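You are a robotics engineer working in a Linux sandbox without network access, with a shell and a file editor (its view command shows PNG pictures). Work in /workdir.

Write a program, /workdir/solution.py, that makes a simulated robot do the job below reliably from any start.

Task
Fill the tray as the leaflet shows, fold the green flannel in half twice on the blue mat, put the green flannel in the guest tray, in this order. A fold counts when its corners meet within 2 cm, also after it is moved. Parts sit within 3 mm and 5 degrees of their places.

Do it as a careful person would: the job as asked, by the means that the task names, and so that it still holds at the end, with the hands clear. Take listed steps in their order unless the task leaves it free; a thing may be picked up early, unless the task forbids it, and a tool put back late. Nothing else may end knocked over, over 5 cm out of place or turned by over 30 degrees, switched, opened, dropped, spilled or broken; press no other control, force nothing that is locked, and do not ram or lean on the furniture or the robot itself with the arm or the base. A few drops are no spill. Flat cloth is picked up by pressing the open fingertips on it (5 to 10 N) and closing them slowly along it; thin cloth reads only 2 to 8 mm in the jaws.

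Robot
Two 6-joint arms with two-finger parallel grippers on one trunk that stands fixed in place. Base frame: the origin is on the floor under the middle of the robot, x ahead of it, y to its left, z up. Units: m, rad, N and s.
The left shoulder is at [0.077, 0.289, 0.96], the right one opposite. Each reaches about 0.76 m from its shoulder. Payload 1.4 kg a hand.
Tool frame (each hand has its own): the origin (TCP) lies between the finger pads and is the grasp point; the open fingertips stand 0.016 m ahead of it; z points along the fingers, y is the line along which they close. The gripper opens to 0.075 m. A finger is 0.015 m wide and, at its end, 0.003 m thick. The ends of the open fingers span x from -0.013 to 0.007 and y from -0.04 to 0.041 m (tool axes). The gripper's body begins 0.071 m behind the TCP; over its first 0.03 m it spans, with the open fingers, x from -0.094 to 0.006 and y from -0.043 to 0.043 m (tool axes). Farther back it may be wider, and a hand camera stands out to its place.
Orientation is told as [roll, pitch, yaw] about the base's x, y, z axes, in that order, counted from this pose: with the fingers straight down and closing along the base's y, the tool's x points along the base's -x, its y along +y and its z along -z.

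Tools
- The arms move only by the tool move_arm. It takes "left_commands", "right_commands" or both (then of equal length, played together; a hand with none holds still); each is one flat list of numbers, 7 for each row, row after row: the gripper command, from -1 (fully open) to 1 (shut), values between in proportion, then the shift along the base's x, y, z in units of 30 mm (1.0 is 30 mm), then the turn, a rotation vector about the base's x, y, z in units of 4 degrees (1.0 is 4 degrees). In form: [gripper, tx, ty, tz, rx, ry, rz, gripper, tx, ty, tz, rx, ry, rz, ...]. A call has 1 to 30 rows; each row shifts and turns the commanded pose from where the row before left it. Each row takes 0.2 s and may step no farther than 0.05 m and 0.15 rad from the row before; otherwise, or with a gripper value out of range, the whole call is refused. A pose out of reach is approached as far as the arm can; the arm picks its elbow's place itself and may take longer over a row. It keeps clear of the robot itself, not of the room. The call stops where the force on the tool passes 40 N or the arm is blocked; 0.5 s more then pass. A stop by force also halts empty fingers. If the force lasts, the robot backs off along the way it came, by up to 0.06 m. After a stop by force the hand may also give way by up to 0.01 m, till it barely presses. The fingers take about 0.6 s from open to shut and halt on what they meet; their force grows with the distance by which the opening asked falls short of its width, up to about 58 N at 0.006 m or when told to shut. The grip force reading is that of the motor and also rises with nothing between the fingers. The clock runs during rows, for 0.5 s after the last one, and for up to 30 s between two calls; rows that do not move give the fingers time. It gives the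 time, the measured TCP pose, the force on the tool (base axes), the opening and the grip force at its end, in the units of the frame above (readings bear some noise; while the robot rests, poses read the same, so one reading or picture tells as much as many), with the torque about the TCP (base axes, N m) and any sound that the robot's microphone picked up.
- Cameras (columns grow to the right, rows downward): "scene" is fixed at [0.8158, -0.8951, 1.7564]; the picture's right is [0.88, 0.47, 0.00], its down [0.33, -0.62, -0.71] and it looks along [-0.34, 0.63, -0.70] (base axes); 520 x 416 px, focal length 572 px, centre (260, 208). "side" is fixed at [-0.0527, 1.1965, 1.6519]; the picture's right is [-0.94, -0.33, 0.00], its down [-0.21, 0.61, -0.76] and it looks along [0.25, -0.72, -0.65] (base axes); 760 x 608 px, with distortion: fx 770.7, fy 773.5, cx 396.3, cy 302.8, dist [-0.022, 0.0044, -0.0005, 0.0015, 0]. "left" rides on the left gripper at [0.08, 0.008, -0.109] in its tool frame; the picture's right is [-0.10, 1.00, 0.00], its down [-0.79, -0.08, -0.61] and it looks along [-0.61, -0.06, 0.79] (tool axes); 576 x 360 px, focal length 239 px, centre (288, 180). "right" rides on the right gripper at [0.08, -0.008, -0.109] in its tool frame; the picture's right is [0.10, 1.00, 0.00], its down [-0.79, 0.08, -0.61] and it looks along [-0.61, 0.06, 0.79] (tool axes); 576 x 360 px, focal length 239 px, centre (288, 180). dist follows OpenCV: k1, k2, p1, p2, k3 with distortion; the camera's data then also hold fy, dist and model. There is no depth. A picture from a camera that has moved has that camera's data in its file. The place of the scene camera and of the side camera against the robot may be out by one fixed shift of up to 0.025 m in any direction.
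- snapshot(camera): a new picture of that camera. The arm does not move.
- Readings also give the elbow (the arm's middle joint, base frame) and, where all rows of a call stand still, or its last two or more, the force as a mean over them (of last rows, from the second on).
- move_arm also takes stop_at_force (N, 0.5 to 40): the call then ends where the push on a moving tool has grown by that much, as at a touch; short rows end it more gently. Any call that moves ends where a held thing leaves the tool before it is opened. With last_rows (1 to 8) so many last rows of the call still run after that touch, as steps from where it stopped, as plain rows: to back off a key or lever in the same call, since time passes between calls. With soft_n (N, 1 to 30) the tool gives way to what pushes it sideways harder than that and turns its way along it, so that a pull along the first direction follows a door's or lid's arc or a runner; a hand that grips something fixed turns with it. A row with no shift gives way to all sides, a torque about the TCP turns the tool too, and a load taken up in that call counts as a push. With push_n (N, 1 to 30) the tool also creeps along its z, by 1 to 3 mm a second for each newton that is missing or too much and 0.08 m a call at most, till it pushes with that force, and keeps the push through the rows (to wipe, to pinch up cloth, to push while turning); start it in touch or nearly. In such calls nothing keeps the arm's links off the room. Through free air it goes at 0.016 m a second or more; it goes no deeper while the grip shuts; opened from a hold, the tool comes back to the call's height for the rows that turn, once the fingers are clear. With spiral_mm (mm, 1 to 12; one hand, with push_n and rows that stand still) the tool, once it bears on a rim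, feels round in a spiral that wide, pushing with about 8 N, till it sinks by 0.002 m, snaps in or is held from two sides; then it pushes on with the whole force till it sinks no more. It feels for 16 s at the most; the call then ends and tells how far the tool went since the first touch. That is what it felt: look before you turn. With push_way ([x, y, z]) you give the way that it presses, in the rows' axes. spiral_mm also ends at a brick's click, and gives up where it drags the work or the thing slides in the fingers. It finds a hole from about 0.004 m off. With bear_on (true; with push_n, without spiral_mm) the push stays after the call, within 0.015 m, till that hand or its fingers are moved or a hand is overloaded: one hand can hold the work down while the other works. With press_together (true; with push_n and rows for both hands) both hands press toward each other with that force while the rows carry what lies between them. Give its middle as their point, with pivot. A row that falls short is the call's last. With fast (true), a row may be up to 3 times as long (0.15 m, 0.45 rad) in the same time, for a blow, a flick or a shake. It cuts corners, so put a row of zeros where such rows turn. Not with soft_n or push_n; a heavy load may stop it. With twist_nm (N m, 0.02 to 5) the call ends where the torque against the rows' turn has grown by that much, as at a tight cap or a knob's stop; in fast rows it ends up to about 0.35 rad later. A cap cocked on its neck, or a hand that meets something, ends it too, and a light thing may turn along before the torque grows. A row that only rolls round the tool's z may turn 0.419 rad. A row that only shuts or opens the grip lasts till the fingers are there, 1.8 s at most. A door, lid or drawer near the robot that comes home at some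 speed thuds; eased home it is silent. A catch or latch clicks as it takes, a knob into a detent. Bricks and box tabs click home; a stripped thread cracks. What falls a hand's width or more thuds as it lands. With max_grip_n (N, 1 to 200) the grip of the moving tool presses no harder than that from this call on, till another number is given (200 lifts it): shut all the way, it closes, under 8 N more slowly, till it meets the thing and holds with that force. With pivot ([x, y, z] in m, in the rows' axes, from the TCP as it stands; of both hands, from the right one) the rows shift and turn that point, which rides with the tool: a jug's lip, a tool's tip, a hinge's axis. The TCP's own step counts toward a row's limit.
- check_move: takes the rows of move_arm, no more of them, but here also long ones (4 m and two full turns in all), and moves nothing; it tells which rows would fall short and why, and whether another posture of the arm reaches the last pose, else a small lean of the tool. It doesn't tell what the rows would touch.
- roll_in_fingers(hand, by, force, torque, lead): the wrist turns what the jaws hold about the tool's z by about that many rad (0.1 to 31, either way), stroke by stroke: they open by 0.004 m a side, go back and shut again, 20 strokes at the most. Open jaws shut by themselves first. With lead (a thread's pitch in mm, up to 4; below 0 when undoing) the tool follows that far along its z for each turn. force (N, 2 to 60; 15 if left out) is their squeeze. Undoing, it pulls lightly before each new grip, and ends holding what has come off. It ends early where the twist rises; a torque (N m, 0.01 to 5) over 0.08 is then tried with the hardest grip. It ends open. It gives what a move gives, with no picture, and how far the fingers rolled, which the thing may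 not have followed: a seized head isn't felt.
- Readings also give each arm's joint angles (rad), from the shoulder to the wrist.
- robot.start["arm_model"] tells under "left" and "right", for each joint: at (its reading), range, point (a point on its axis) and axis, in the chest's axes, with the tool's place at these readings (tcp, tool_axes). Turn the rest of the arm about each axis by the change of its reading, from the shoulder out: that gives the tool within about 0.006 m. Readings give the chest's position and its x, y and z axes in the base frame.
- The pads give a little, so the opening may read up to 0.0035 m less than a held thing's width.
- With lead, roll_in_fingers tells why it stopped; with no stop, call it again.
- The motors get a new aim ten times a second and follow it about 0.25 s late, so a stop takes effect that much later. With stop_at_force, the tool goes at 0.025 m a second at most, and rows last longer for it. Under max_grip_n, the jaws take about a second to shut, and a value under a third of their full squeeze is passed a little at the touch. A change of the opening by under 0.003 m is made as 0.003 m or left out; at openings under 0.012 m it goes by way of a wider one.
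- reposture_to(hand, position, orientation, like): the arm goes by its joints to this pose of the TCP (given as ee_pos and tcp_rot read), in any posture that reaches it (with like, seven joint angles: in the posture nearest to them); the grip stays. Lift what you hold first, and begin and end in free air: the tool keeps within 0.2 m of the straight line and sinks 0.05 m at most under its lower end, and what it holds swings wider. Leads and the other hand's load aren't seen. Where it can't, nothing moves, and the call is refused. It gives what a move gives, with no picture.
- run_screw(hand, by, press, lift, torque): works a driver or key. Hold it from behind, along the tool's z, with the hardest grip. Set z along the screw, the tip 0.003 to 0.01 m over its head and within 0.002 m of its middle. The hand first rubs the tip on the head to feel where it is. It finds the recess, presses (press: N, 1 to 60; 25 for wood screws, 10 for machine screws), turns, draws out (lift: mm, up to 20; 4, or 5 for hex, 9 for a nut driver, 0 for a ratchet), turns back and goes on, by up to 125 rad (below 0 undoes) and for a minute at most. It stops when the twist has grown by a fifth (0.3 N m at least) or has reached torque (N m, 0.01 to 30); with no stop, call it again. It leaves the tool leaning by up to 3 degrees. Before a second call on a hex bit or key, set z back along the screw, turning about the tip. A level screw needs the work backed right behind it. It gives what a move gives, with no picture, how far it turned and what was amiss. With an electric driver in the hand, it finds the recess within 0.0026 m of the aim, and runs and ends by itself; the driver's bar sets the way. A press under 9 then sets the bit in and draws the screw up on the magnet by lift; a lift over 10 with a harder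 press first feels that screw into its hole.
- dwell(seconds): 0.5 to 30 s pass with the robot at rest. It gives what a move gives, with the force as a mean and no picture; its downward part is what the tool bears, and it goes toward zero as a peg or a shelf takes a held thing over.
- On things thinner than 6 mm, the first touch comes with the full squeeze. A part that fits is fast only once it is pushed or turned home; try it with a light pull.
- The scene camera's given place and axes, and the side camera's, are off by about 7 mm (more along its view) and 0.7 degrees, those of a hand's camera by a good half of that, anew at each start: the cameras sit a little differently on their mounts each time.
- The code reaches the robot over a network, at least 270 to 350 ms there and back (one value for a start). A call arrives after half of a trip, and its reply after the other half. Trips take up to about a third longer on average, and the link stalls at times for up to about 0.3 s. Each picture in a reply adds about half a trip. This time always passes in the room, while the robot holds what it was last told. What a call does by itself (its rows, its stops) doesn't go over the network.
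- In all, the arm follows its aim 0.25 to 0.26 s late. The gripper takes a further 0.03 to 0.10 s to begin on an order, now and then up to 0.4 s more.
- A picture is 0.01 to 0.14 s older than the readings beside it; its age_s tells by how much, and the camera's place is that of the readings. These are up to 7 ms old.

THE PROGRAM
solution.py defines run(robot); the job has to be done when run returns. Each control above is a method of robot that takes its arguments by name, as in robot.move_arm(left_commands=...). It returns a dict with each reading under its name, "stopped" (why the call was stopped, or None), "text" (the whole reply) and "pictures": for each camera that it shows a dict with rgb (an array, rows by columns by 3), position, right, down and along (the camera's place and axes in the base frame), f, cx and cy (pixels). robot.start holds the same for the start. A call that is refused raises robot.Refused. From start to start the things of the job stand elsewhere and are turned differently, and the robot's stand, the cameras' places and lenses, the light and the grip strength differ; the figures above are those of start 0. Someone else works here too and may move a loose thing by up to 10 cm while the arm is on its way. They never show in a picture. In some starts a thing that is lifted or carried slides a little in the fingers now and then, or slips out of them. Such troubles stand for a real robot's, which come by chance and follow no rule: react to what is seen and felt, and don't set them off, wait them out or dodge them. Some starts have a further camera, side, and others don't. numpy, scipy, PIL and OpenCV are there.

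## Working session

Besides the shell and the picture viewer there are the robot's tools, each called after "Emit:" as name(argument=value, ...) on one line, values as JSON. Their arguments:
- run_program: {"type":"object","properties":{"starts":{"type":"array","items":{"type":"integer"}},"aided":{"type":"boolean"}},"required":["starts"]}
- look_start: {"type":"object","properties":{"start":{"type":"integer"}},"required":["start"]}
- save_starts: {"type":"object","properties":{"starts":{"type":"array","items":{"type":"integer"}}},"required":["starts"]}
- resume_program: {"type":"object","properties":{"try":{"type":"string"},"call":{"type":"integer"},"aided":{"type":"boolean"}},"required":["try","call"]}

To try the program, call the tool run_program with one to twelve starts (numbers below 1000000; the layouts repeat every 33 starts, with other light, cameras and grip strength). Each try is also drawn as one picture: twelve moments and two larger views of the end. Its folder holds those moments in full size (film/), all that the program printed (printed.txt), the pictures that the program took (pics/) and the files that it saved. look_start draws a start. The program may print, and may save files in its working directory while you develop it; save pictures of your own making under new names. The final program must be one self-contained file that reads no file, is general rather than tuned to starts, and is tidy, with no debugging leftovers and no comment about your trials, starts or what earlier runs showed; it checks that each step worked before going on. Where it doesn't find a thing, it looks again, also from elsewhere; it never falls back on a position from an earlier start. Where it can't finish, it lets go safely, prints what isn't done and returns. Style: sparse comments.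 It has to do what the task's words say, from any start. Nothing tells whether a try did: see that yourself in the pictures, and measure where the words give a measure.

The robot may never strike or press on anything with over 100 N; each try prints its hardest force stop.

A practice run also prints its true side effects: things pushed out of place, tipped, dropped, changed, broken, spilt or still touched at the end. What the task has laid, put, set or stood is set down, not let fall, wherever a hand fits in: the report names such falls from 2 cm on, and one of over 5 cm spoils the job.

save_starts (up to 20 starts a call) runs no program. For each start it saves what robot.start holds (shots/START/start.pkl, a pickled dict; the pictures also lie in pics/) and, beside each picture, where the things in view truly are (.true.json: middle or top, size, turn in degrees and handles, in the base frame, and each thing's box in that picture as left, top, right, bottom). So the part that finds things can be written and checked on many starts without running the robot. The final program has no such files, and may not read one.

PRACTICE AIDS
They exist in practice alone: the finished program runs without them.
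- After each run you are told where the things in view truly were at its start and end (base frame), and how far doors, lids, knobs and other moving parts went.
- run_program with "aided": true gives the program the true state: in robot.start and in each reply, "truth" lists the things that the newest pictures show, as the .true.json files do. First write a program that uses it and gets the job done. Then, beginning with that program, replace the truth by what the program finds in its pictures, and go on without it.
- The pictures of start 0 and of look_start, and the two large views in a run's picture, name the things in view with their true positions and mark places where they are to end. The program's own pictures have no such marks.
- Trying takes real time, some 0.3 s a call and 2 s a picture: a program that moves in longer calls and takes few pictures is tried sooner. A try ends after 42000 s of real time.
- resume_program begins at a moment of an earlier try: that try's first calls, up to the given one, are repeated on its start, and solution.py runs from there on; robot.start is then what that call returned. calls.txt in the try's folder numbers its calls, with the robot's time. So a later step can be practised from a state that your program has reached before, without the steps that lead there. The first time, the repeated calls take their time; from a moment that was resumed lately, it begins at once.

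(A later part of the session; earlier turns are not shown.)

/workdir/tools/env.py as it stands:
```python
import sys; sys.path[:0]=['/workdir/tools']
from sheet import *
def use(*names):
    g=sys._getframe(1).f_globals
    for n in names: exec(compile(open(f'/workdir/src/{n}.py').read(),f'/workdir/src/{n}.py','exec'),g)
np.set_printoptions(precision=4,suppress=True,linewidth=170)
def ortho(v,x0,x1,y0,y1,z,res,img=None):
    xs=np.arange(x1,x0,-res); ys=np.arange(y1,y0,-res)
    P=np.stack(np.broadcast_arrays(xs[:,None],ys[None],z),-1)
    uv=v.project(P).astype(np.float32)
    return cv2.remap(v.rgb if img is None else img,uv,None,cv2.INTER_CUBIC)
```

```bash
cd /workdir; sed -n '/plan dish/,/plan candle/p' runs/029_start24/say.txt | grep "dish" | grep -v "over \|close in\|refit" | cut -c1-170 | head -60;  sed -n '/plan dish/,/plan candle/p' runs/029_start38/say.txt | grep "dish" | grep -v "over \|close in\|refit" | cut -c1-170 | head -24
```

```text
[230 378s] plan dish right grip1 lean0.6 merit0.54 seat
[241 398s] shut dish 0.4
[242 398s] gripped dish m0.44 c0.85 s0.9 err(1,1,-1)-1 tilt1
[244 400s] held dish m0.49 c0.91 s0.9 err(-0,1,-2)-1 tilt2 [0.29 (-0.0,-0.1,-0.1|0.0,-0.0,0.1); 0.49 (0.1,0.4,-2.2|-0.3,0.0,0.0)]
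[246 406s] held dish m0.43 c0.91 s0.9 err(2,-0,-1)-1 tilt3 [0.43 (0.0,-0.1,-0.1|-0.1,-0.0,0.0); 0.44 (0.3,-0.0,-0.4|-0.1,0.1,0.1)]
[250 411s] held dish m0.48 c0.84 s0.9 err(2,0,-1)-1 tilt3 [0.48 (0.0,-0.2,-0.2|-0.2,0.0,-0.0); 0.48 (0.4,-0.1,-0.4|-0.2,0.1,0.1)]
[257 422s] in dish 4.5 (0.5,-0.4,1.5|0.1,-0.2,0.0) -1.7
[258 423s] in dish 0.0 (-0.2,-0.0,-2.5|0.0,0.0,0.1) 0.2
[259 425s] in dish 0.0 (0.2,0.4,-0.4|0.1,-0.2,0.1) 0.1
[259 425s] lowered dish True
[260 425s] held dish m0.56 c0.86 s0.6 err(1,-1,-1)-1 tilt3 [0.56 (0.0,-0.1,-0.0|-0.1,0.0,-0.0); 0.58 (1.0,-0.1,-0.3|-0.1,-0.4,0.0)]
[260 425s] letting go dish (0.2,-1.5,0.3|-0.2,0.2,-0.2)
[263 431s] trouble dish the right hand finds no place to look from
[276 459s] plan dish right grip1 lean0.6 merit0.53 seat
[287 478s] shut dish 0.4
[288 478s] gripped dish m0.55 c0.94 s0.8 err(-3,-1,-1)1 tilt1
[290 481s] held dish m0.45 c0.88 s0.9 err(-3,0,0)1 tilt4 [0.45 (0.1,0.1,0.1|0.2,0.0,-0.2); 0.54 (3.5,-0.1,-1.7|0.0,0.0,-0.4)]
[292 483s] held dish m0.38 c0.96 s0.9 err(-3,0,1)1 tilt4 [0.38 (0.0,-0.1,-0.1|-0.1,-0.0,-0.0); 0.41 (0.6,-0.0,-0.8|0.0,0.5,-0.1)]
[296 489s] held dish m0.43 c0.84 s0.9 err(-3,0,1)1 tilt3 [0.43 (-0.0,-0.1,-0.2|-0.1,-0.0,0.0); 0.43 (0.5,-0.0,-0.5|-0.0,0.1,-0.1)]
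[303 499s] in dish 4.5 (-2.7,-0.1,-3.1|-0.3,0.7,0.1) 3.2
[304 501s] in dish 0.0 (-2.5,-1.6,-7.5|-0.2,0.7,0.1) 10.6
[305 502s] in dish 0.0 (-3.7,-1.5,-5.8|-0.4,0.7,0.1) 16.1
[306 504s] in dish 0.0 (-3.5,-2.0,-5.3|-0.4,1.0,-0.1) 21.2
[310 508s] held dish m0.43 c0.86 s0.9 err(-3,0,0)1 tilt3 [0.43 (0.1,0.0,0.0|0.1,0.0,-0.1); 0.44 (1.5,-0.0,-0.6|0.0,-0.1,-0.2)]
[314 515s] in dish 4.5 (-3.0,-1.2,-4.6|-0.3,0.6,0.1) 4.2
[315 517s] in dish 0.0 (-3.6,-2.3,-6.3|-0.5,1.0,0.1) 10.1
[316 518s] in dish 0.0 (-4.0,-2.1,-5.3|-0.5,1.0,-0.0) 15.1
[317 520s] in dish 0.0 (-3.6,-2.3,-5.1|-0.4,0.8,-0.1) 20.0
[318 521s] in dish 0.0 (-3.8,-2.0,-4.7|-0.4,0.8,0.1) 24.5
[322 526s] held dish m0.42 c0.84 s0.9 err(-3,-0,1)1 tilt3 [0.42 (0.1,0.0,-0.0|0.0,-0.0,-0.1); 0.42 (0.8,-0.0,-0.3|0.0,-0.2,-0.1)]
[326 533s] in dish 4.5 (-1.7,-1.5,-4.8|-0.1,0.2,-0.1) 3.6
[327 535s] in dish 0.0 (-3.8,-1.7,-5.8|-0.4,0.9,0.0) 9.0
[328 536s] in dish 0.0 (-3.6,-1.8,-5.2|-0.5,1.0,0.0) 13.8
[329 538s] in dish 0.0 (-3.5,-2.1,-4.8|-0.3,0.9,-0.0) 18.4
[330 539s] in dish 0.0 (-4.0,-1.0,-4.7|-0.5,0.9,-0.1) 22.7
[334 544s] held dish m0.42 c0.82 s0.9 err(-3,-0,0)1 tilt3 [0.42 (0.0,-0.0,-0.0|0.0,0.0,-0.1); 0.43 (1.5,-0.1,-0.6|0.0,-0.3,-0.1)]
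[341 556s] in dish 4.5 (-2.4,0.0,-2.9|-0.4,0.6,-0.0) 2.3
[342 557s] in dish 0.0 (-1.8,-1.6,-5.8|-0.4,0.7,-0.0) 7.7
[343 558s] in dish 0.0 (-1.3,-2.0,-5.0|-0.4,0.5,-0.1) 12.5
[344 560s] in dish 0.0 (-2.3,-1.2,-5.2|-0.2,0.4,-0.1) 17.6
[345 561s] in dish 0.0 (-2.3,-1.3,-4.9|-0.2,0.4,-0.1) 22.5
[345 561s] lowered dish False
[346 561s] held dish m0.61 c0.77 s0.6 err(-2,-1,-2)-0 tilt1 [0.61 (0.1,0.1,0.3|0.1,-0.1,-0.1); 0.71 (0.5,0.0,1.6|-0.0,-2.5,-0.0)]
[346 561s] letting go dish (2.9,1.0,5.9|0.3,-0.5,-0.1)
[349 567s] trouble dish the right hand finds no place to look from
[362 595s] plan dish right grip1 lean0.6 merit0.54 seat
[375 617s] shut dish 0.4
[376 617s] gripped dish m0.30 c0.89 s0.6 err(-5,1,-5)0 tilt9
[378 620s] held dish m0.21 c0.80 s0.9 err(-6,2,-2)0 tilt9 [0.21 (0.0,0.1,0.1|0.1,0.0,-0.0); 0.30 (1.2,0.0,1.4|0.0,-2.2,-0.0)]
[380 621s] held dish m0.26 c0.80 s0.9 err(-5,0,-2)-0 tilt9 [0.26 (0.1,0.0,0.2|0.1,0.1,-0.2); 0.33 (1.0,0.0,1.8|0.0,-2.9,0.1)]
[384 626s] held dish m0.29 c0.77 s0.9 err(-4,1,-3)0 tilt10 [0.29 (-0.0,-0.0,-0.0|-0.0,-0.0,0.1); 0.36 (2.8,-0.0,1.6|0.0,-5.5,-0.0)]
[388 633s] in dish 4.5 (-1.9,-0.8,-1.1|-0.1,0.2,0.2) -1.5
[389 634s] in dish 0.0 (-1.9,-0.9,-2.4|-0.4,0.3,0.0) 0.6
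[390 636s] in dish 0.0 (-2.2,-0.9,-1.2|-0.4,0.5,0.1) 1.1
[391 637s] in dish 0.0 (-2.0,-1.0,-0.9|-0.4,0.5,0.1) 1.6
[392 639s] in dish 0.0 (-1.2,-0.9,-1.3|-0.3,0.3,0.0) 2.5
[392 639s] lowered dish True
[393 639s] held dish m0.29 c0.91 s0.6 err(-4,1,-3)0 tilt10 [0.29 (-0.1,-0.0,0.0|-0.0,-0.0,0.1); 0.34 (0.8,-0.0,0.9|0.0,-1.5,-0.0)]
[393 639s] letting go dish (0.8,1.3,1.3|0.3,-0.4,0.1)
[396 645s] trouble dish the right hand finds no place to look from
[230 403s] plan dish left grip2 lean0.4 merit0.61 seat
[241 424s] shut dish 0.3
[242 424s] gripped dish m0.39 c0.90 s0.8 err(-1,-0,-1)0
[244 426s] held dish m0.34 c0.94 s0.8 err(-1,-2,1)0 tilt4 [0.34 (-0.1,-0.0,-0.0|0.0,0.0,-0.1); 0.35 (-0.1,0.0,-0.3|0.0,0.3,0.1)]
[246 431s] held dish m0.38 c0.92 s0.8 err(-3,-2,2)-0 tilt4 [0.38 (-0.1,0.1,-0.2|0.2,0.0,-0.2); 0.40 (-0.1,-0.0,-0.6|-0.0,0.2,0.0)]
[250 437s] held dish m0.38 c0.93 s0.8 err(-3,-2,3)-1 tilt4 [0.38 (-0.1,0.0,-0.2|0.1,0.0,-0.1); 0.41 (0.2,0.0,-0.8|-0.0,0.3,0.1)]
[257 448s] in dish 4.5 (-1.2,0.1,-4.0|0.2,0.4,0.2) 5.7
[258 449s] in dish 0.0 (-1.1,0.9,-6.8|0.2,0.4,0.2) 12.4
[259 451s] in dish 0.0 (-1.2,0.9,-6.4|0.2,0.5,0.2) 18.6
[260 452s] in dish 0.0 (-1.2,0.4,-6.3|0.2,0.4,0.1) 24.7
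[264 458s] held dish m0.36 c0.93 s0.8 err(-4,-2,2)-1 tilt3 [0.36 (0.0,-0.0,0.0|-0.0,0.0,0.1); 0.37 (2.4,0.2,-2.0|0.2,-2.1,-0.1)]
[271 469s] in dish 4.5 (-1.6,0.5,-3.2|0.2,0.4,-0.1) 7.5
[272 471s] in dish 0.0 (-1.9,0.2,-7.1|0.1,0.4,0.2) 14.5
[273 472s] in dish 0.0 (-1.7,0.6,-6.5|0.1,0.5,0.2) 21.0
[277 477s] held dish m0.38 c0.96 s0.8 err(-4,-2,2)-1 tilt3 [0.38 (0.0,-0.0,0.0|0.0,-0.0,-0.0); 0.39 (3.0,0.2,-2.2|0.1,-1.8,0.1)]
[281 484s] in dish 4.5 (-1.6,0.2,-4.3|0.1,0.4,0.1) 5.2
[282 486s] in dish 0.0 (-2.9,0.5,-6.8|0.2,0.8,0.1) 11.8
[283 487s] in dish 0.0 (-2.7,0.8,-6.5|0.2,0.8,0.1) 18.1
[284 489s] in dish 0.0 (-2.7,1.3,-6.0|0.2,0.6,-0.1) 24.0
[288 494s] held dish m0.38 c0.91 s0.8 err(-3,-2,2)-1 tilt3 [0.38 (0.0,-0.0,0.0|0.0,-0.0,-0.0); 0.39 (3.0,0.2,-2.1|0.1,-2.2,0.1)]
[292 501s] in dish 4.5 (-2.0,1.6,-5.4|0.1,0.3,-0.3) 6.4
[293 502s] in dish 0.0 (-3.6,1.3,-6.2|0.2,0.7,-0.2) 12.4
[294 504s] in dish 0.0 (-3.6,0.2,-5.5|0.3,1.0,-0.3) 17.7
[295 505s] in dish 0.0 (-3.6,1.1,-5.6|0.2,0.9,0.0) 23.2
```

```bash
cd /workdir; sed -n '/^\[360 /,$p' runs/029_start31/say.txt | grep -v "over \|close in\|refit" | cut -c1-140 | head -24; cd tools; python3 vw.py 029_start31 242,264,267,275,277,283,291,352,360,368,369,370,371,372,373,374,375,376,377,378,379,380,381,382,383,384,385,386,387,388,389,390
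```

```text
[360 614s] held soap m0.82 c0.96 s0.7 err(1,-1,0)-1 tilt1 [0.82 (0.0,0.0,-0.1|0.1,0.0,-0.0); 0.85 (0.0,0.2,-0.1|0.5,0.0,0.0)]
[365 622s] in soap 10.0 (-1.3,0.2,-1.9|0.1,0.1,0.3) 2.8
[366 623s] in soap 4.0 (-2.1,0.2,-1.2|0.2,0.1,0.2) 4.0
[367 625s] in soap 0.0 (-0.1,0.5,-0.1|0.1,0.0,0.1) 4.1
[367 625s] lowered soap True
[368 625s] held soap m0.68 c0.92 s0.3 err(1,-1,-0)-0 [0.68 (-0.0,0.0,-0.2|0.1,0.0,0.0); 0.75 (0.0,0.1,-0.3|0.1,-0.0,0.0)]
[368 625s] letting go soap (0.9,-0.5,0.0|0.0,-0.0,-1.1)
[373 634s] check soap m0.01 c0.00 s0.7 err(8,-5,-83)-73 tilt29 at(72,54,108) (-0.0,-0.2,0.0|0.0,0.0,0.0)
[374 639s] plan lid left grip0 lean0.4 merit0.97 seat
[390 667s] shut lid 20.5
[390 667s] trouble lid the lid is not in the fingers
[404 700s] found lid m0.24 c0.95 s4.5 err(303,-675,768)
[404 700s] plan lid None
[404 700s] trouble lid the lid cannot be taken
[415 724s] found lid m0.22 c0.93 s4.8 err(282,-690,768)
[415 724s] plan lid None
[415 724s] trouble lid the lid cannot be taken
[426 748s] found lid m0.24 c0.93 s4.0 err(430,-918,740)
[426 748s] plan lid None
[426 748s] trouble lid the lid cannot be taken
[437 772s] found lid m0.26 c0.95 s4.5 err(304,-675,768)
[438 772s] cpu 46.699087268
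[242, 264, 267, 275, 277, 283, 291, 352, 360, 368, 373, 376, 379, 382]
```

```bash
cd /workdir; ls; wc -l src/*.py; cat mk.sh
```

```text
__pycache__
mk.sh
pics
runs
shots
solution.py
src
src_v1
start0
tools
v
   135 src/cam.py
   388 src/cloth.py
    58 src/dev.py
   242 src/fill.py
   242 src/kin.py
   149 src/outline.py
    38 src/p1.py
    32 src/p2.py
   312 src/parts.py
   147 src/plan.py
    24 src/q0.py
     7 src/q1.py
   356 src/rig.py
    30 src/setup.py
   278 src/world.py
    16 src/x1.py
    40 src/x2.py
   180 src/x3.py
    18 src/x3b.py
    42 src/x4.py
    25 src/x5.py
    21 src/x6.py
    24 src/x7.py
    45 src/x_base.py
    62 src/y0.py
    43 src/y1.py
    23 src/y2.py
    34 src/y3.py
    35 src/z0.py
    42 src/z1.py
    20 src/z2.py
    25 src/z3.py
    40 src/z4.py
    45 src/z5.py
  3218 total
#!/bin/bash
# usage: mk.sh part part ... (after the core)
cd /workdir; f=""; for n in kin cam world rig "$@"; do f="$f src/$n.py"; done; cat $f > solution.py; python3 -m py_compile solution.py && wc -l solution.py
```

```bash
cd /workdir; cat src/rig.py
```

```text
# ---------------------------------------------------------------- room to move

def box_distance(points, pose, half):
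    d = np.abs((points - pose[0]) @ pose[1]) - half
    return norm(np.maximum(d, 0)) + np.minimum(d.max(-1), 0)


@functools.lru_cache(None)
def hand_balls(hand, opening):
    """The hand as balls (x, y, z, radius) in the tool's frame."""
    balls = []
    for z in (0.016, 0.012, 0.007, 0.0, -0.008, -0.016, -0.025, -0.033, -0.04, -0.048, -0.06, -0.07):
        far, thick = (np.interp(-z, -FINGER[:, 0], FINGER[:, k]) for k in (1, 2))
        for x in np.linspace(far, FINGER_NEAR, 2 + int(-far / 0.009)):
            balls += [(x, side * (opening / 2 + y), z, 0.0) for side in (-1, 1) for y in (0, thick)]
    balls += [(x, y, z, 0.008) for x in np.linspace(-0.087, -0.002, 6) for y in np.linspace(-0.04, 0.04, 6) for z in (-0.066, -0.082)]
    balls += [(-0.044, 0, z, 0.035) for z in (-0.11, -0.14, -0.17)]
    balls += [(x, 0.006 * SIDE[hand], -0.117, 0.01) for x in (0.0, 0.015, 0.03, 0.045, 0.06)]
    return np.array(balls + [(0.085, 0.008 * SIDE[hand], -0.117, 0.024)])


def link_balls(hand, q):
    shoulder, elbow, wrist, centre = chain(hand, q)[1][1:5]
    balls = [np.r_[a + (b - a) * s, 0.04] for a, b in ((shoulder, elbow), (elbow, wrist)) for s in (0.4, 0.6, 0.8, 1.0)]
    return np.array(balls + [np.r_[wrist, 0.05], np.r_[centre, 0.05]])


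BULKY_HAND = np.array([[-0.044, 0, -0.12, 0.04], [-0.044, 0, -0.07, 0.068], [-0.02, 0.025, -0.03, 0.035], [-0.02, -0.025, -0.03, 0.035],
                       [0, 0, 0, 0.025], [0.085, 0, -0.117, 0.034], [0.035, 0, -0.117, 0.025]])


def moved_balls(pose, balls):
    return np.c_[carry(pose, balls[:, :3]), balls[:, 3]]


PLATE = (np.array([0.0375, 0.0, 0.87]), np.eye(3)), np.array([0.1175, 0.42, 0.027])


def robot_distance(points):
    d = box_distance(points, *PLATE) - 0.008
    for hand in SIDE:
        d = np.minimum(d, norm(points - arm_base(hand) + [0, 0, 0.02]) - 0.07)
    return d


def tray_distance(points, tray):
    local = (points - at(tray, TABLE)) @ rz(tray[2])
    xy, z = local[..., :2], local[..., 2]
    d = box_distance(local, (np.zeros(3), np.eye(3)), np.r_[TRAY_HALF, TRAY_HIGH])
    return np.maximum(d, np.minimum(BAY_HALF - np.abs(xy - BAY).max(-1), z - BAY_FLOOR))


def floor_at(xy, tray):
    """The height of table or tray at these places."""
    local = (xy - tray[:2]) @ rz(tray[2])[:2, :2]
    return TABLE + np.where(np.all(np.abs(local - BAY) < BAY_HALF, -1), BAY_FLOOR, TRAY_HIGH) * np.all(np.abs(local) < TRAY_HALF, -1)


def leaflet_distance(points, tray):
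    x, y, z = np.moveaxis((points - at(tray, TABLE)) @ rz(tray[2]), -1, 0)
    foot = np.interp(y, (-0.25, -0.2), (0.32, 0.24))
    return np.maximum(np.maximum(0.83 * (foot - x) + 0.56 * z, y - 0.23), z - 0.27)


def laundry_distance(points, mat):
    x, y, z = np.moveaxis((points - at(mat, TABLE)) @ rz(mat[2]), -1, 0)
    return np.maximum(z - 0.06, np.minimum(0.28 - y, np.maximum(0.2 - x, -y)))


# ---------------------------------------------------------------- the robot

PARKED = {hand: (np.array([0.24, 0.56 * SIDE[hand], 0.99]), tool_rot(0.9 * SIDE[hand], 0.2)) for hand in SIDE}


def spline(waypoints, lengths, pace):
    """Rows along a chain of legs, gentle at both ends; a leg is a function of its share."""
    ends = np.cumsum(lengths)
    total = max(ends[-1], 1e-6)
    count = max(2, int(np.ceil(total / pace + min(2.0, total / pace * 2))))
    speed = np.minimum(np.minimum(np.arange(count) + 0.5, np.arange(count)[::-1] + 0.3) / 2, 1)
    out = []
    for s in np.cumsum(speed) / speed.sum() * total:
        k = min(np.searchsorted(ends, s), len(ends) - 1)
        out.append(waypoints[k](1 - (ends[k] - s) / max(lengths[k], 1e-9)))
    return out


def stride(a, b):
    d = gap(a, b)
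    return max(norm(d[:3]), 0.3 * norm(d[3:]))


class Arm:
    def __init__(self, hand, reading):
        self.hand = hand
        self.flaws = FLAW_MEAN
        self.sense, self.drift = np.zeros(6), np.zeros(6)
        self.q = None
        self.hear(reading)
        self.aim, self.unsure = self.read, True
        self.load = np.zeros((0, 4))
        self.grip = 1 - 2 * min(self.opening / JAW, 1)
        self.given_mount = compose(invert(self.read), View(reading['pictures'][hand]).given)
        self.mount, self.mounts_read = self.given_mount, 1

    def hear(self, reading):
        get = lambda name: np.array(reading[f'{self.hand}_{name}'], float)
        q = np.delete(get('joint angles'), 2)
        if self.q is not None:
            self.sense = np.clip(self.sense + (q - self.q) / 0.003 * (np.abs(q - self.q) > 0.0025), -1, 1)
        self.q = q
        self.read = get('ee_pos'), Rot.from_euler('xyz', get('tcp_rot')).as_matrix() @ DOWN
        self.opening, self.force = float(get('opening')), get('contact_force')

    @property
    def pose(self):
        return nudged(flawed(self.hand, self.flaws, self.read, self.q, self.sense)[0], self.drift)

    def pose_at(self, q):
        return flawed(self.hand, self.flaws, fk(self.hand, q), q, np.zeros(6))[0]

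    def joints_for(self, pose):
        return joints_for(self.hand, self.flaws, pose)

    def reaches(self, pose, margin=0.03):
        return slack(self.joints_for(pose)) > margin

    def command_for(self, pose):
        if not self.reaches(pose, -0.02):
            pose = self.leaning(pose, most=0.2, margin=-0.02)
        if pose is None:
            raise Trouble(f'the {self.hand} arm does not reach there')
        return fk(self.hand, self.joints_for(pose))

    def aimed_joints(self):
        q = ik(self.hand, self.aim)
        return self.q if q is None else q

    def aimed(self):
        return self.pose_at(self.aimed_joints())

    def give(self, pose):
        """How far the fingertips yield upward per newton."""
        tool, points, axes = chain(self.hand, self.joints_for(pose))
        return (cross(axes, tip_of(tool) - points)[:, 2] ** 2 / JOINT_STIFFNESS).sum()

    def leaning(self, pose, toward=None, most=1.8, margin=0.04, least=0.0):
        """The pose, leant outward about its fingertips as far as it takes to reach it; None if that does not help."""
        way = rz(facing(self.hand, pose[0]) if toward is None else toward)
        for lean in np.arange(least, most, 0.025):
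            leant = tip_pose(tip_of(pose), way @ ry(-lean) @ way.T @ pose[1])
            if self.reaches(leant, margin):
                return leant
        return None


class Rig:
    def __init__(self, robot):
        self.robot = robot
        self.arms = {hand: Arm(hand, robot.start) for hand in SIDE}
        self.cameras = [name for name in ('scene', 'side') if name in robot.start['pictures']]
        self.world = None
        self.things = []
        self.lowest, self.heap = TABLE, 0.0
        self.casts = {}
        self.stopped = None

    def call(self, control, **arguments):
        reply = getattr(self.robot, control)(**arguments)
        for arm in self.arms.values():
            arm.hear(reply)
        self.stopped = reply['stopped']
        return reply

    def send(self, commands, grips=None, rest=0, **options):
        """Play commanded poses, hand by hand; true if the call was not stopped."""
        count = max(len(poses) for poses in commands.values()) + rest
        rows = {}
        for hand, poses in commands.items():
            arm = self.arms[hand]
            poses = [arm.aim] + list(poses)
            poses += poses[-1:] * (count + 1 - len(poses))
            grip = np.broadcast_to((grips or {}).get(hand, arm.grip), count)
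            rows[hand] = np.c_[grip, [gap(b, a) for a, b in zip(poses, poses[1:])]]
            arm.aim, arm.grip = poses[-1], float(grip[-1])
        parts = np.max([np.maximum(norm(r[:, 1:4]) / 0.049, norm(r[:, 4:]) / 0.147) for r in rows.values()], 0).astype(int) + 1
        count = parts.sum()
        for hand, r in rows.items():
            rows[hand] = np.repeat(np.c_[r[:, 0], r[:, 1:] / parts[:, None] / np.repeat([0.03, np.radians(4)], 3)], parts, 0)
        for k in range(0, count, 30):
            reply = self.call('move_arm', **{f'{hand}_commands': r[k:k + 30].ravel().tolist() for hand, r in rows.items()}, **options)
            lost = self.stopped or 'out of reach' in reply['text']
            if lost or 'push_n' in options:
                for hand in rows:
                    self.arms[hand].aim, self.arms[hand].unsure = self.arms[hand].read, not self.stopped
            if lost:
                return False
        return True

    def follow(self, paths, pace=0.04, grips=None, rest=0, **options):
        """Move the hands together along straight legs through true poses."""
        chains = {hand: [self.arms[hand].aimed()] + list(poses) for hand, poses in paths.items()}
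        legs = range(max(map(len, chains.values())) - 1)
        lengths = [max(stride(c[k], c[k + 1]) for c in chains.values()) for k in legs]
        rows = spline([lambda s, k=k: {hand: between(c[k], c[k + 1], s) for hand, c in chains.items()} for k in legs], lengths, pace)
        return self.send({hand: [self.arms[hand].command_for(row[hand]) for row in rows] for hand in paths}, grips, rest, **options)

    def line(self, arm, *poses, pace=0.03, opening=None, **options):
        grips = None if opening is None else {arm.hand: 1 - 2 * opening / JAW}
        return self.follow({arm.hand: poses}, pace, grips, **options)

    def swing(self, arm, joints, pace=0.04, opening=None, **options):
        """Move through joint postures."""
        if arm.unsure:
            self.anchor(arm)
        arm.drift = np.zeros(6)
        qs = [arm.aimed_joints()] + list(joints)
        dense = [a + (b - a) * s for a, b in zip(qs, qs[1:]) for s in np.linspace(0, 1, 8, endpoint=False)] + qs[-1:]
        poses = [fk(arm.hand, q) for q in dense]
        legs = [lambda s, a=a, b=b: fk(arm.hand, a + (b - a) * s) for a, b in zip(dense, dense[1:])]
        rows = spline(legs, [stride(a, b) for a, b in zip(poses, poses[1:])], pace)
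        return self.send({arm.hand: rows}, None if opening is None else {arm.hand: 1 - 2 * opening / JAW}, **options)

    def anchor(self, arm):
        """Make the commanded pose a known one."""
        p, R = arm.aim = arm.read
        arm.unsure = False
        try:
            self.call('reposture_to', hand=arm.hand, position=p.tolist(), orientation=Rot.from_matrix(R @ DOWN).as_euler('xyz').tolist())
        except self.robot.Refused:
            pass

    def clearance(self, arm, qs, opening=None, floor=None, ignore=(), load=True):
        """The least room that arm, hand and load have in these postures."""
        shape = hand_balls(arm.hand, round(max(arm.opening, 0) if opening is None else opening, 3))
        shape = np.vstack([shape, arm.load]) if load else shape
        hand = np.vstack([moved_balls(arm.pose_at(q), shape) for q in qs])
        links = np.vstack([link_balls(arm.hand, q) for q in qs])
        balls = np.vstack([hand, links])
        points, tray = balls[:, :3], self.world.tray
        rooms = [tray_distance(points, tray), leaflet_distance(points, tray), laundry_distance(points, self.world.mat)]
        rooms += [thing.distance(points) for thing in self.things if thing not in ignore and thing.base is not arm]
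        other = next(a for a in self.arms.values() if a is not arm)
        other_links = link_balls(other.hand, other.q)
        rooms += [norm(points - b[:3]) - b[3] - 0.02 for b in np.vstack([moved_balls(other.pose, BULKY_HAND), other_links])]
        rooms.append(points[:, 2] - (self.lowest if floor is None else floor))
        if self.heap:
            rooms.append(box_distance(points, flat_pose(self.world.mat), np.r_[MAT_HALF - 0.02, self.heap]))
        apart = norm(links[:, None, :3] - other_links[:, :3]).min() - 0.17
        return min((np.min(rooms, 0) - balls[:, 3]).min(), (robot_distance(hand[:, :3]) - hand[:, 3]).min(), apart)

    def way(self, arm, start, goal, opening=None):
        """Postures that lead from one to the other with room to spare, or None."""
        wanted = min(0.025, self.clearance(arm, [start], opening), self.clearance(arm, [goal], opening)) - 0.003

        def raised(q, z, inward):
            p, R = arm.pose_at(q)
            p = at(p[:2] + inward * unit(arm_base(arm.hand)[:2] - p[:2]), max(p[2], TABLE + z))
            pose = arm.leaning((p, R), most=1.0)
            return pose and arm.joints_for(pose)

        routes = [[]]
        for inward, z in itertools.product((0, 0.06, -0.06), (0.1, 0.14, 0.18, 0.24, 0.3)):
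            a, b = raised(start, z, inward), raised(goal, z, inward)
            routes += [[a], [b], [a, b]]
        for route in routes:
            if any(q is None for q in route):
                continue
            qs = [start] + route + [goal]
            steps = [max(2, int(stride(fk(arm.hand, a), fk(arm.hand, b)) / 0.015)) for a, b in zip(qs, qs[1:])]
            dense = [a + (b - a) * s for a, b, n in zip(qs, qs[1:], steps) for s in np.arange(1, n + 1) / n]
            if all(self.clearance(arm, dense[k::3], opening) > wanted for k in range(min(3, len(dense)))):
                return qs[1:]
        return None

    def travel(self, arm, pose, opening=None, pace=0.042, **options):
        goal = arm.joints_for(pose)
        if slack(goal) < 0:
            raise Trouble(f'the {arm.hand} arm does not reach there')
        widest = max(arm.opening, opening or 0)
        route = self.way(arm, arm.aimed_joints(), goal, widest)
        if route is None:
            raise Trouble(f'no free way for the {arm.hand} arm')
        return self.swing(arm, route, pace, opening, **options)

    def park(self, arm):
        return self.travel(arm, PARKED[arm.hand])

    def jaws(self, arm, opening, rows=1, **options):
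        grips = np.linspace(arm.grip, 1 - 2 * opening / JAW, rows + 1)[1:]
        return self.send({arm.hand: [arm.aim] * rows}, {arm.hand: grips}, **options)

    def picture(self, camera):
        view = View(self.robot.snapshot(camera=camera)['pictures'][camera])
        view.camera = camera
        if camera in self.arms:
            arm = self.arms[camera]
            arm.mounts_read += 1
            arm.given_mount = between(arm.given_mount, compose(invert(arm.read), view.given), 1 / arm.mounts_read)
            view.hand, view.opening = camera, arm.opening
            view.state = compose(view.given, invert(arm.given_mount)), arm.q, arm.sense
        return view

    def place_view(self, view):
        arm = self.arms[view.hand]
        view.mount = arm.mount
        view.mask_gripper(arm.mount, view.opening)
        free = view.free.copy()
        view.tray_met = self.world.sight(view, [solid for thing in self.things for solid in thing.solids()])
        view.tool = compose(view.pose, invert(arm.mount))
        self.balance(view)
        view.free = free
        for each in self.arms.values():
            each.flaws = self.world.flaws(each.hand)
        arm.drift = np.zeros(6)
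        arm.drift = gap(view.tool, arm.pose)
        return view

    def balance(self, view):
        """Take out the camera's colour cast, as judged by the mat."""
        logs = np.log(cv2.GaussianBlur(view.colour, (0, 0), 0.8))
        hues = logs[..., 1:2] - logs[..., ::2]
        spots = np.array(list(itertools.product(np.linspace(-0.95, 0.95, 40), repeat=2))) * MAT_HALF
        spots = carry(flat_pose(self.world.mat), np.c_[spots, np.zeros(len(spots))])
        uv = view.project(spots[view.local(spots)[:, 2] > 0.05])
        found = sample(hues, np.vstack([uv[view.sees(uv)], [0, 0]]))[:-1]
        found = found[found[:, 0] - found[:, 1] > 0.2]
        casts = self.casts.setdefault(view.camera, [])
        if len(found) > 150:
            casts.append(np.median(found, 0) - MAT_HUES)
        view.hues = hues - (np.median(casts, 0) if casts else np.zeros(2)).astype(np.float32)

    def look(self, arm):
        return self.place_view(self.picture(arm.hand))

    def inspect(self, arm, target, distance, leans=(0.0, 1.2), swerves=(0, 0.5, -0.5), spin=0.0, opening=JAW):
        """Look at a place from as steeply above as the arm can."""
        for lean, swerve in itertools.product(np.arange(*leans, 0.1), swerves):
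            pose = watching(arm.hand, target, distance, lean, spin, swerve)
            q = arm.joints_for(pose)
            if slack(q) > 0.05 and self.clearance(arm, [q], opening) > 0.02:
                self.travel(arm, pose, opening)
                return self.look(arm)
        raise Trouble(f'the {arm.hand} hand finds no place to look from')


def facing(hand, point):
    return bearing(point[:2] - arm_base(hand)[:2])


def watching(hand, target, distance, lean, spin=0.0, swerve=0.0, off_axis=0.33):
    """The tool pose whose camera sees the target from that far, in the clear part of its picture."""
    R = tool_rot(facing(hand, target) + swerve, lean, spin)
    return target - R @ (np.array([0.08, 0, -0.109]) + distance * np.array([-np.sin(off_axis), 0, np.cos(off_axis)])), R
```

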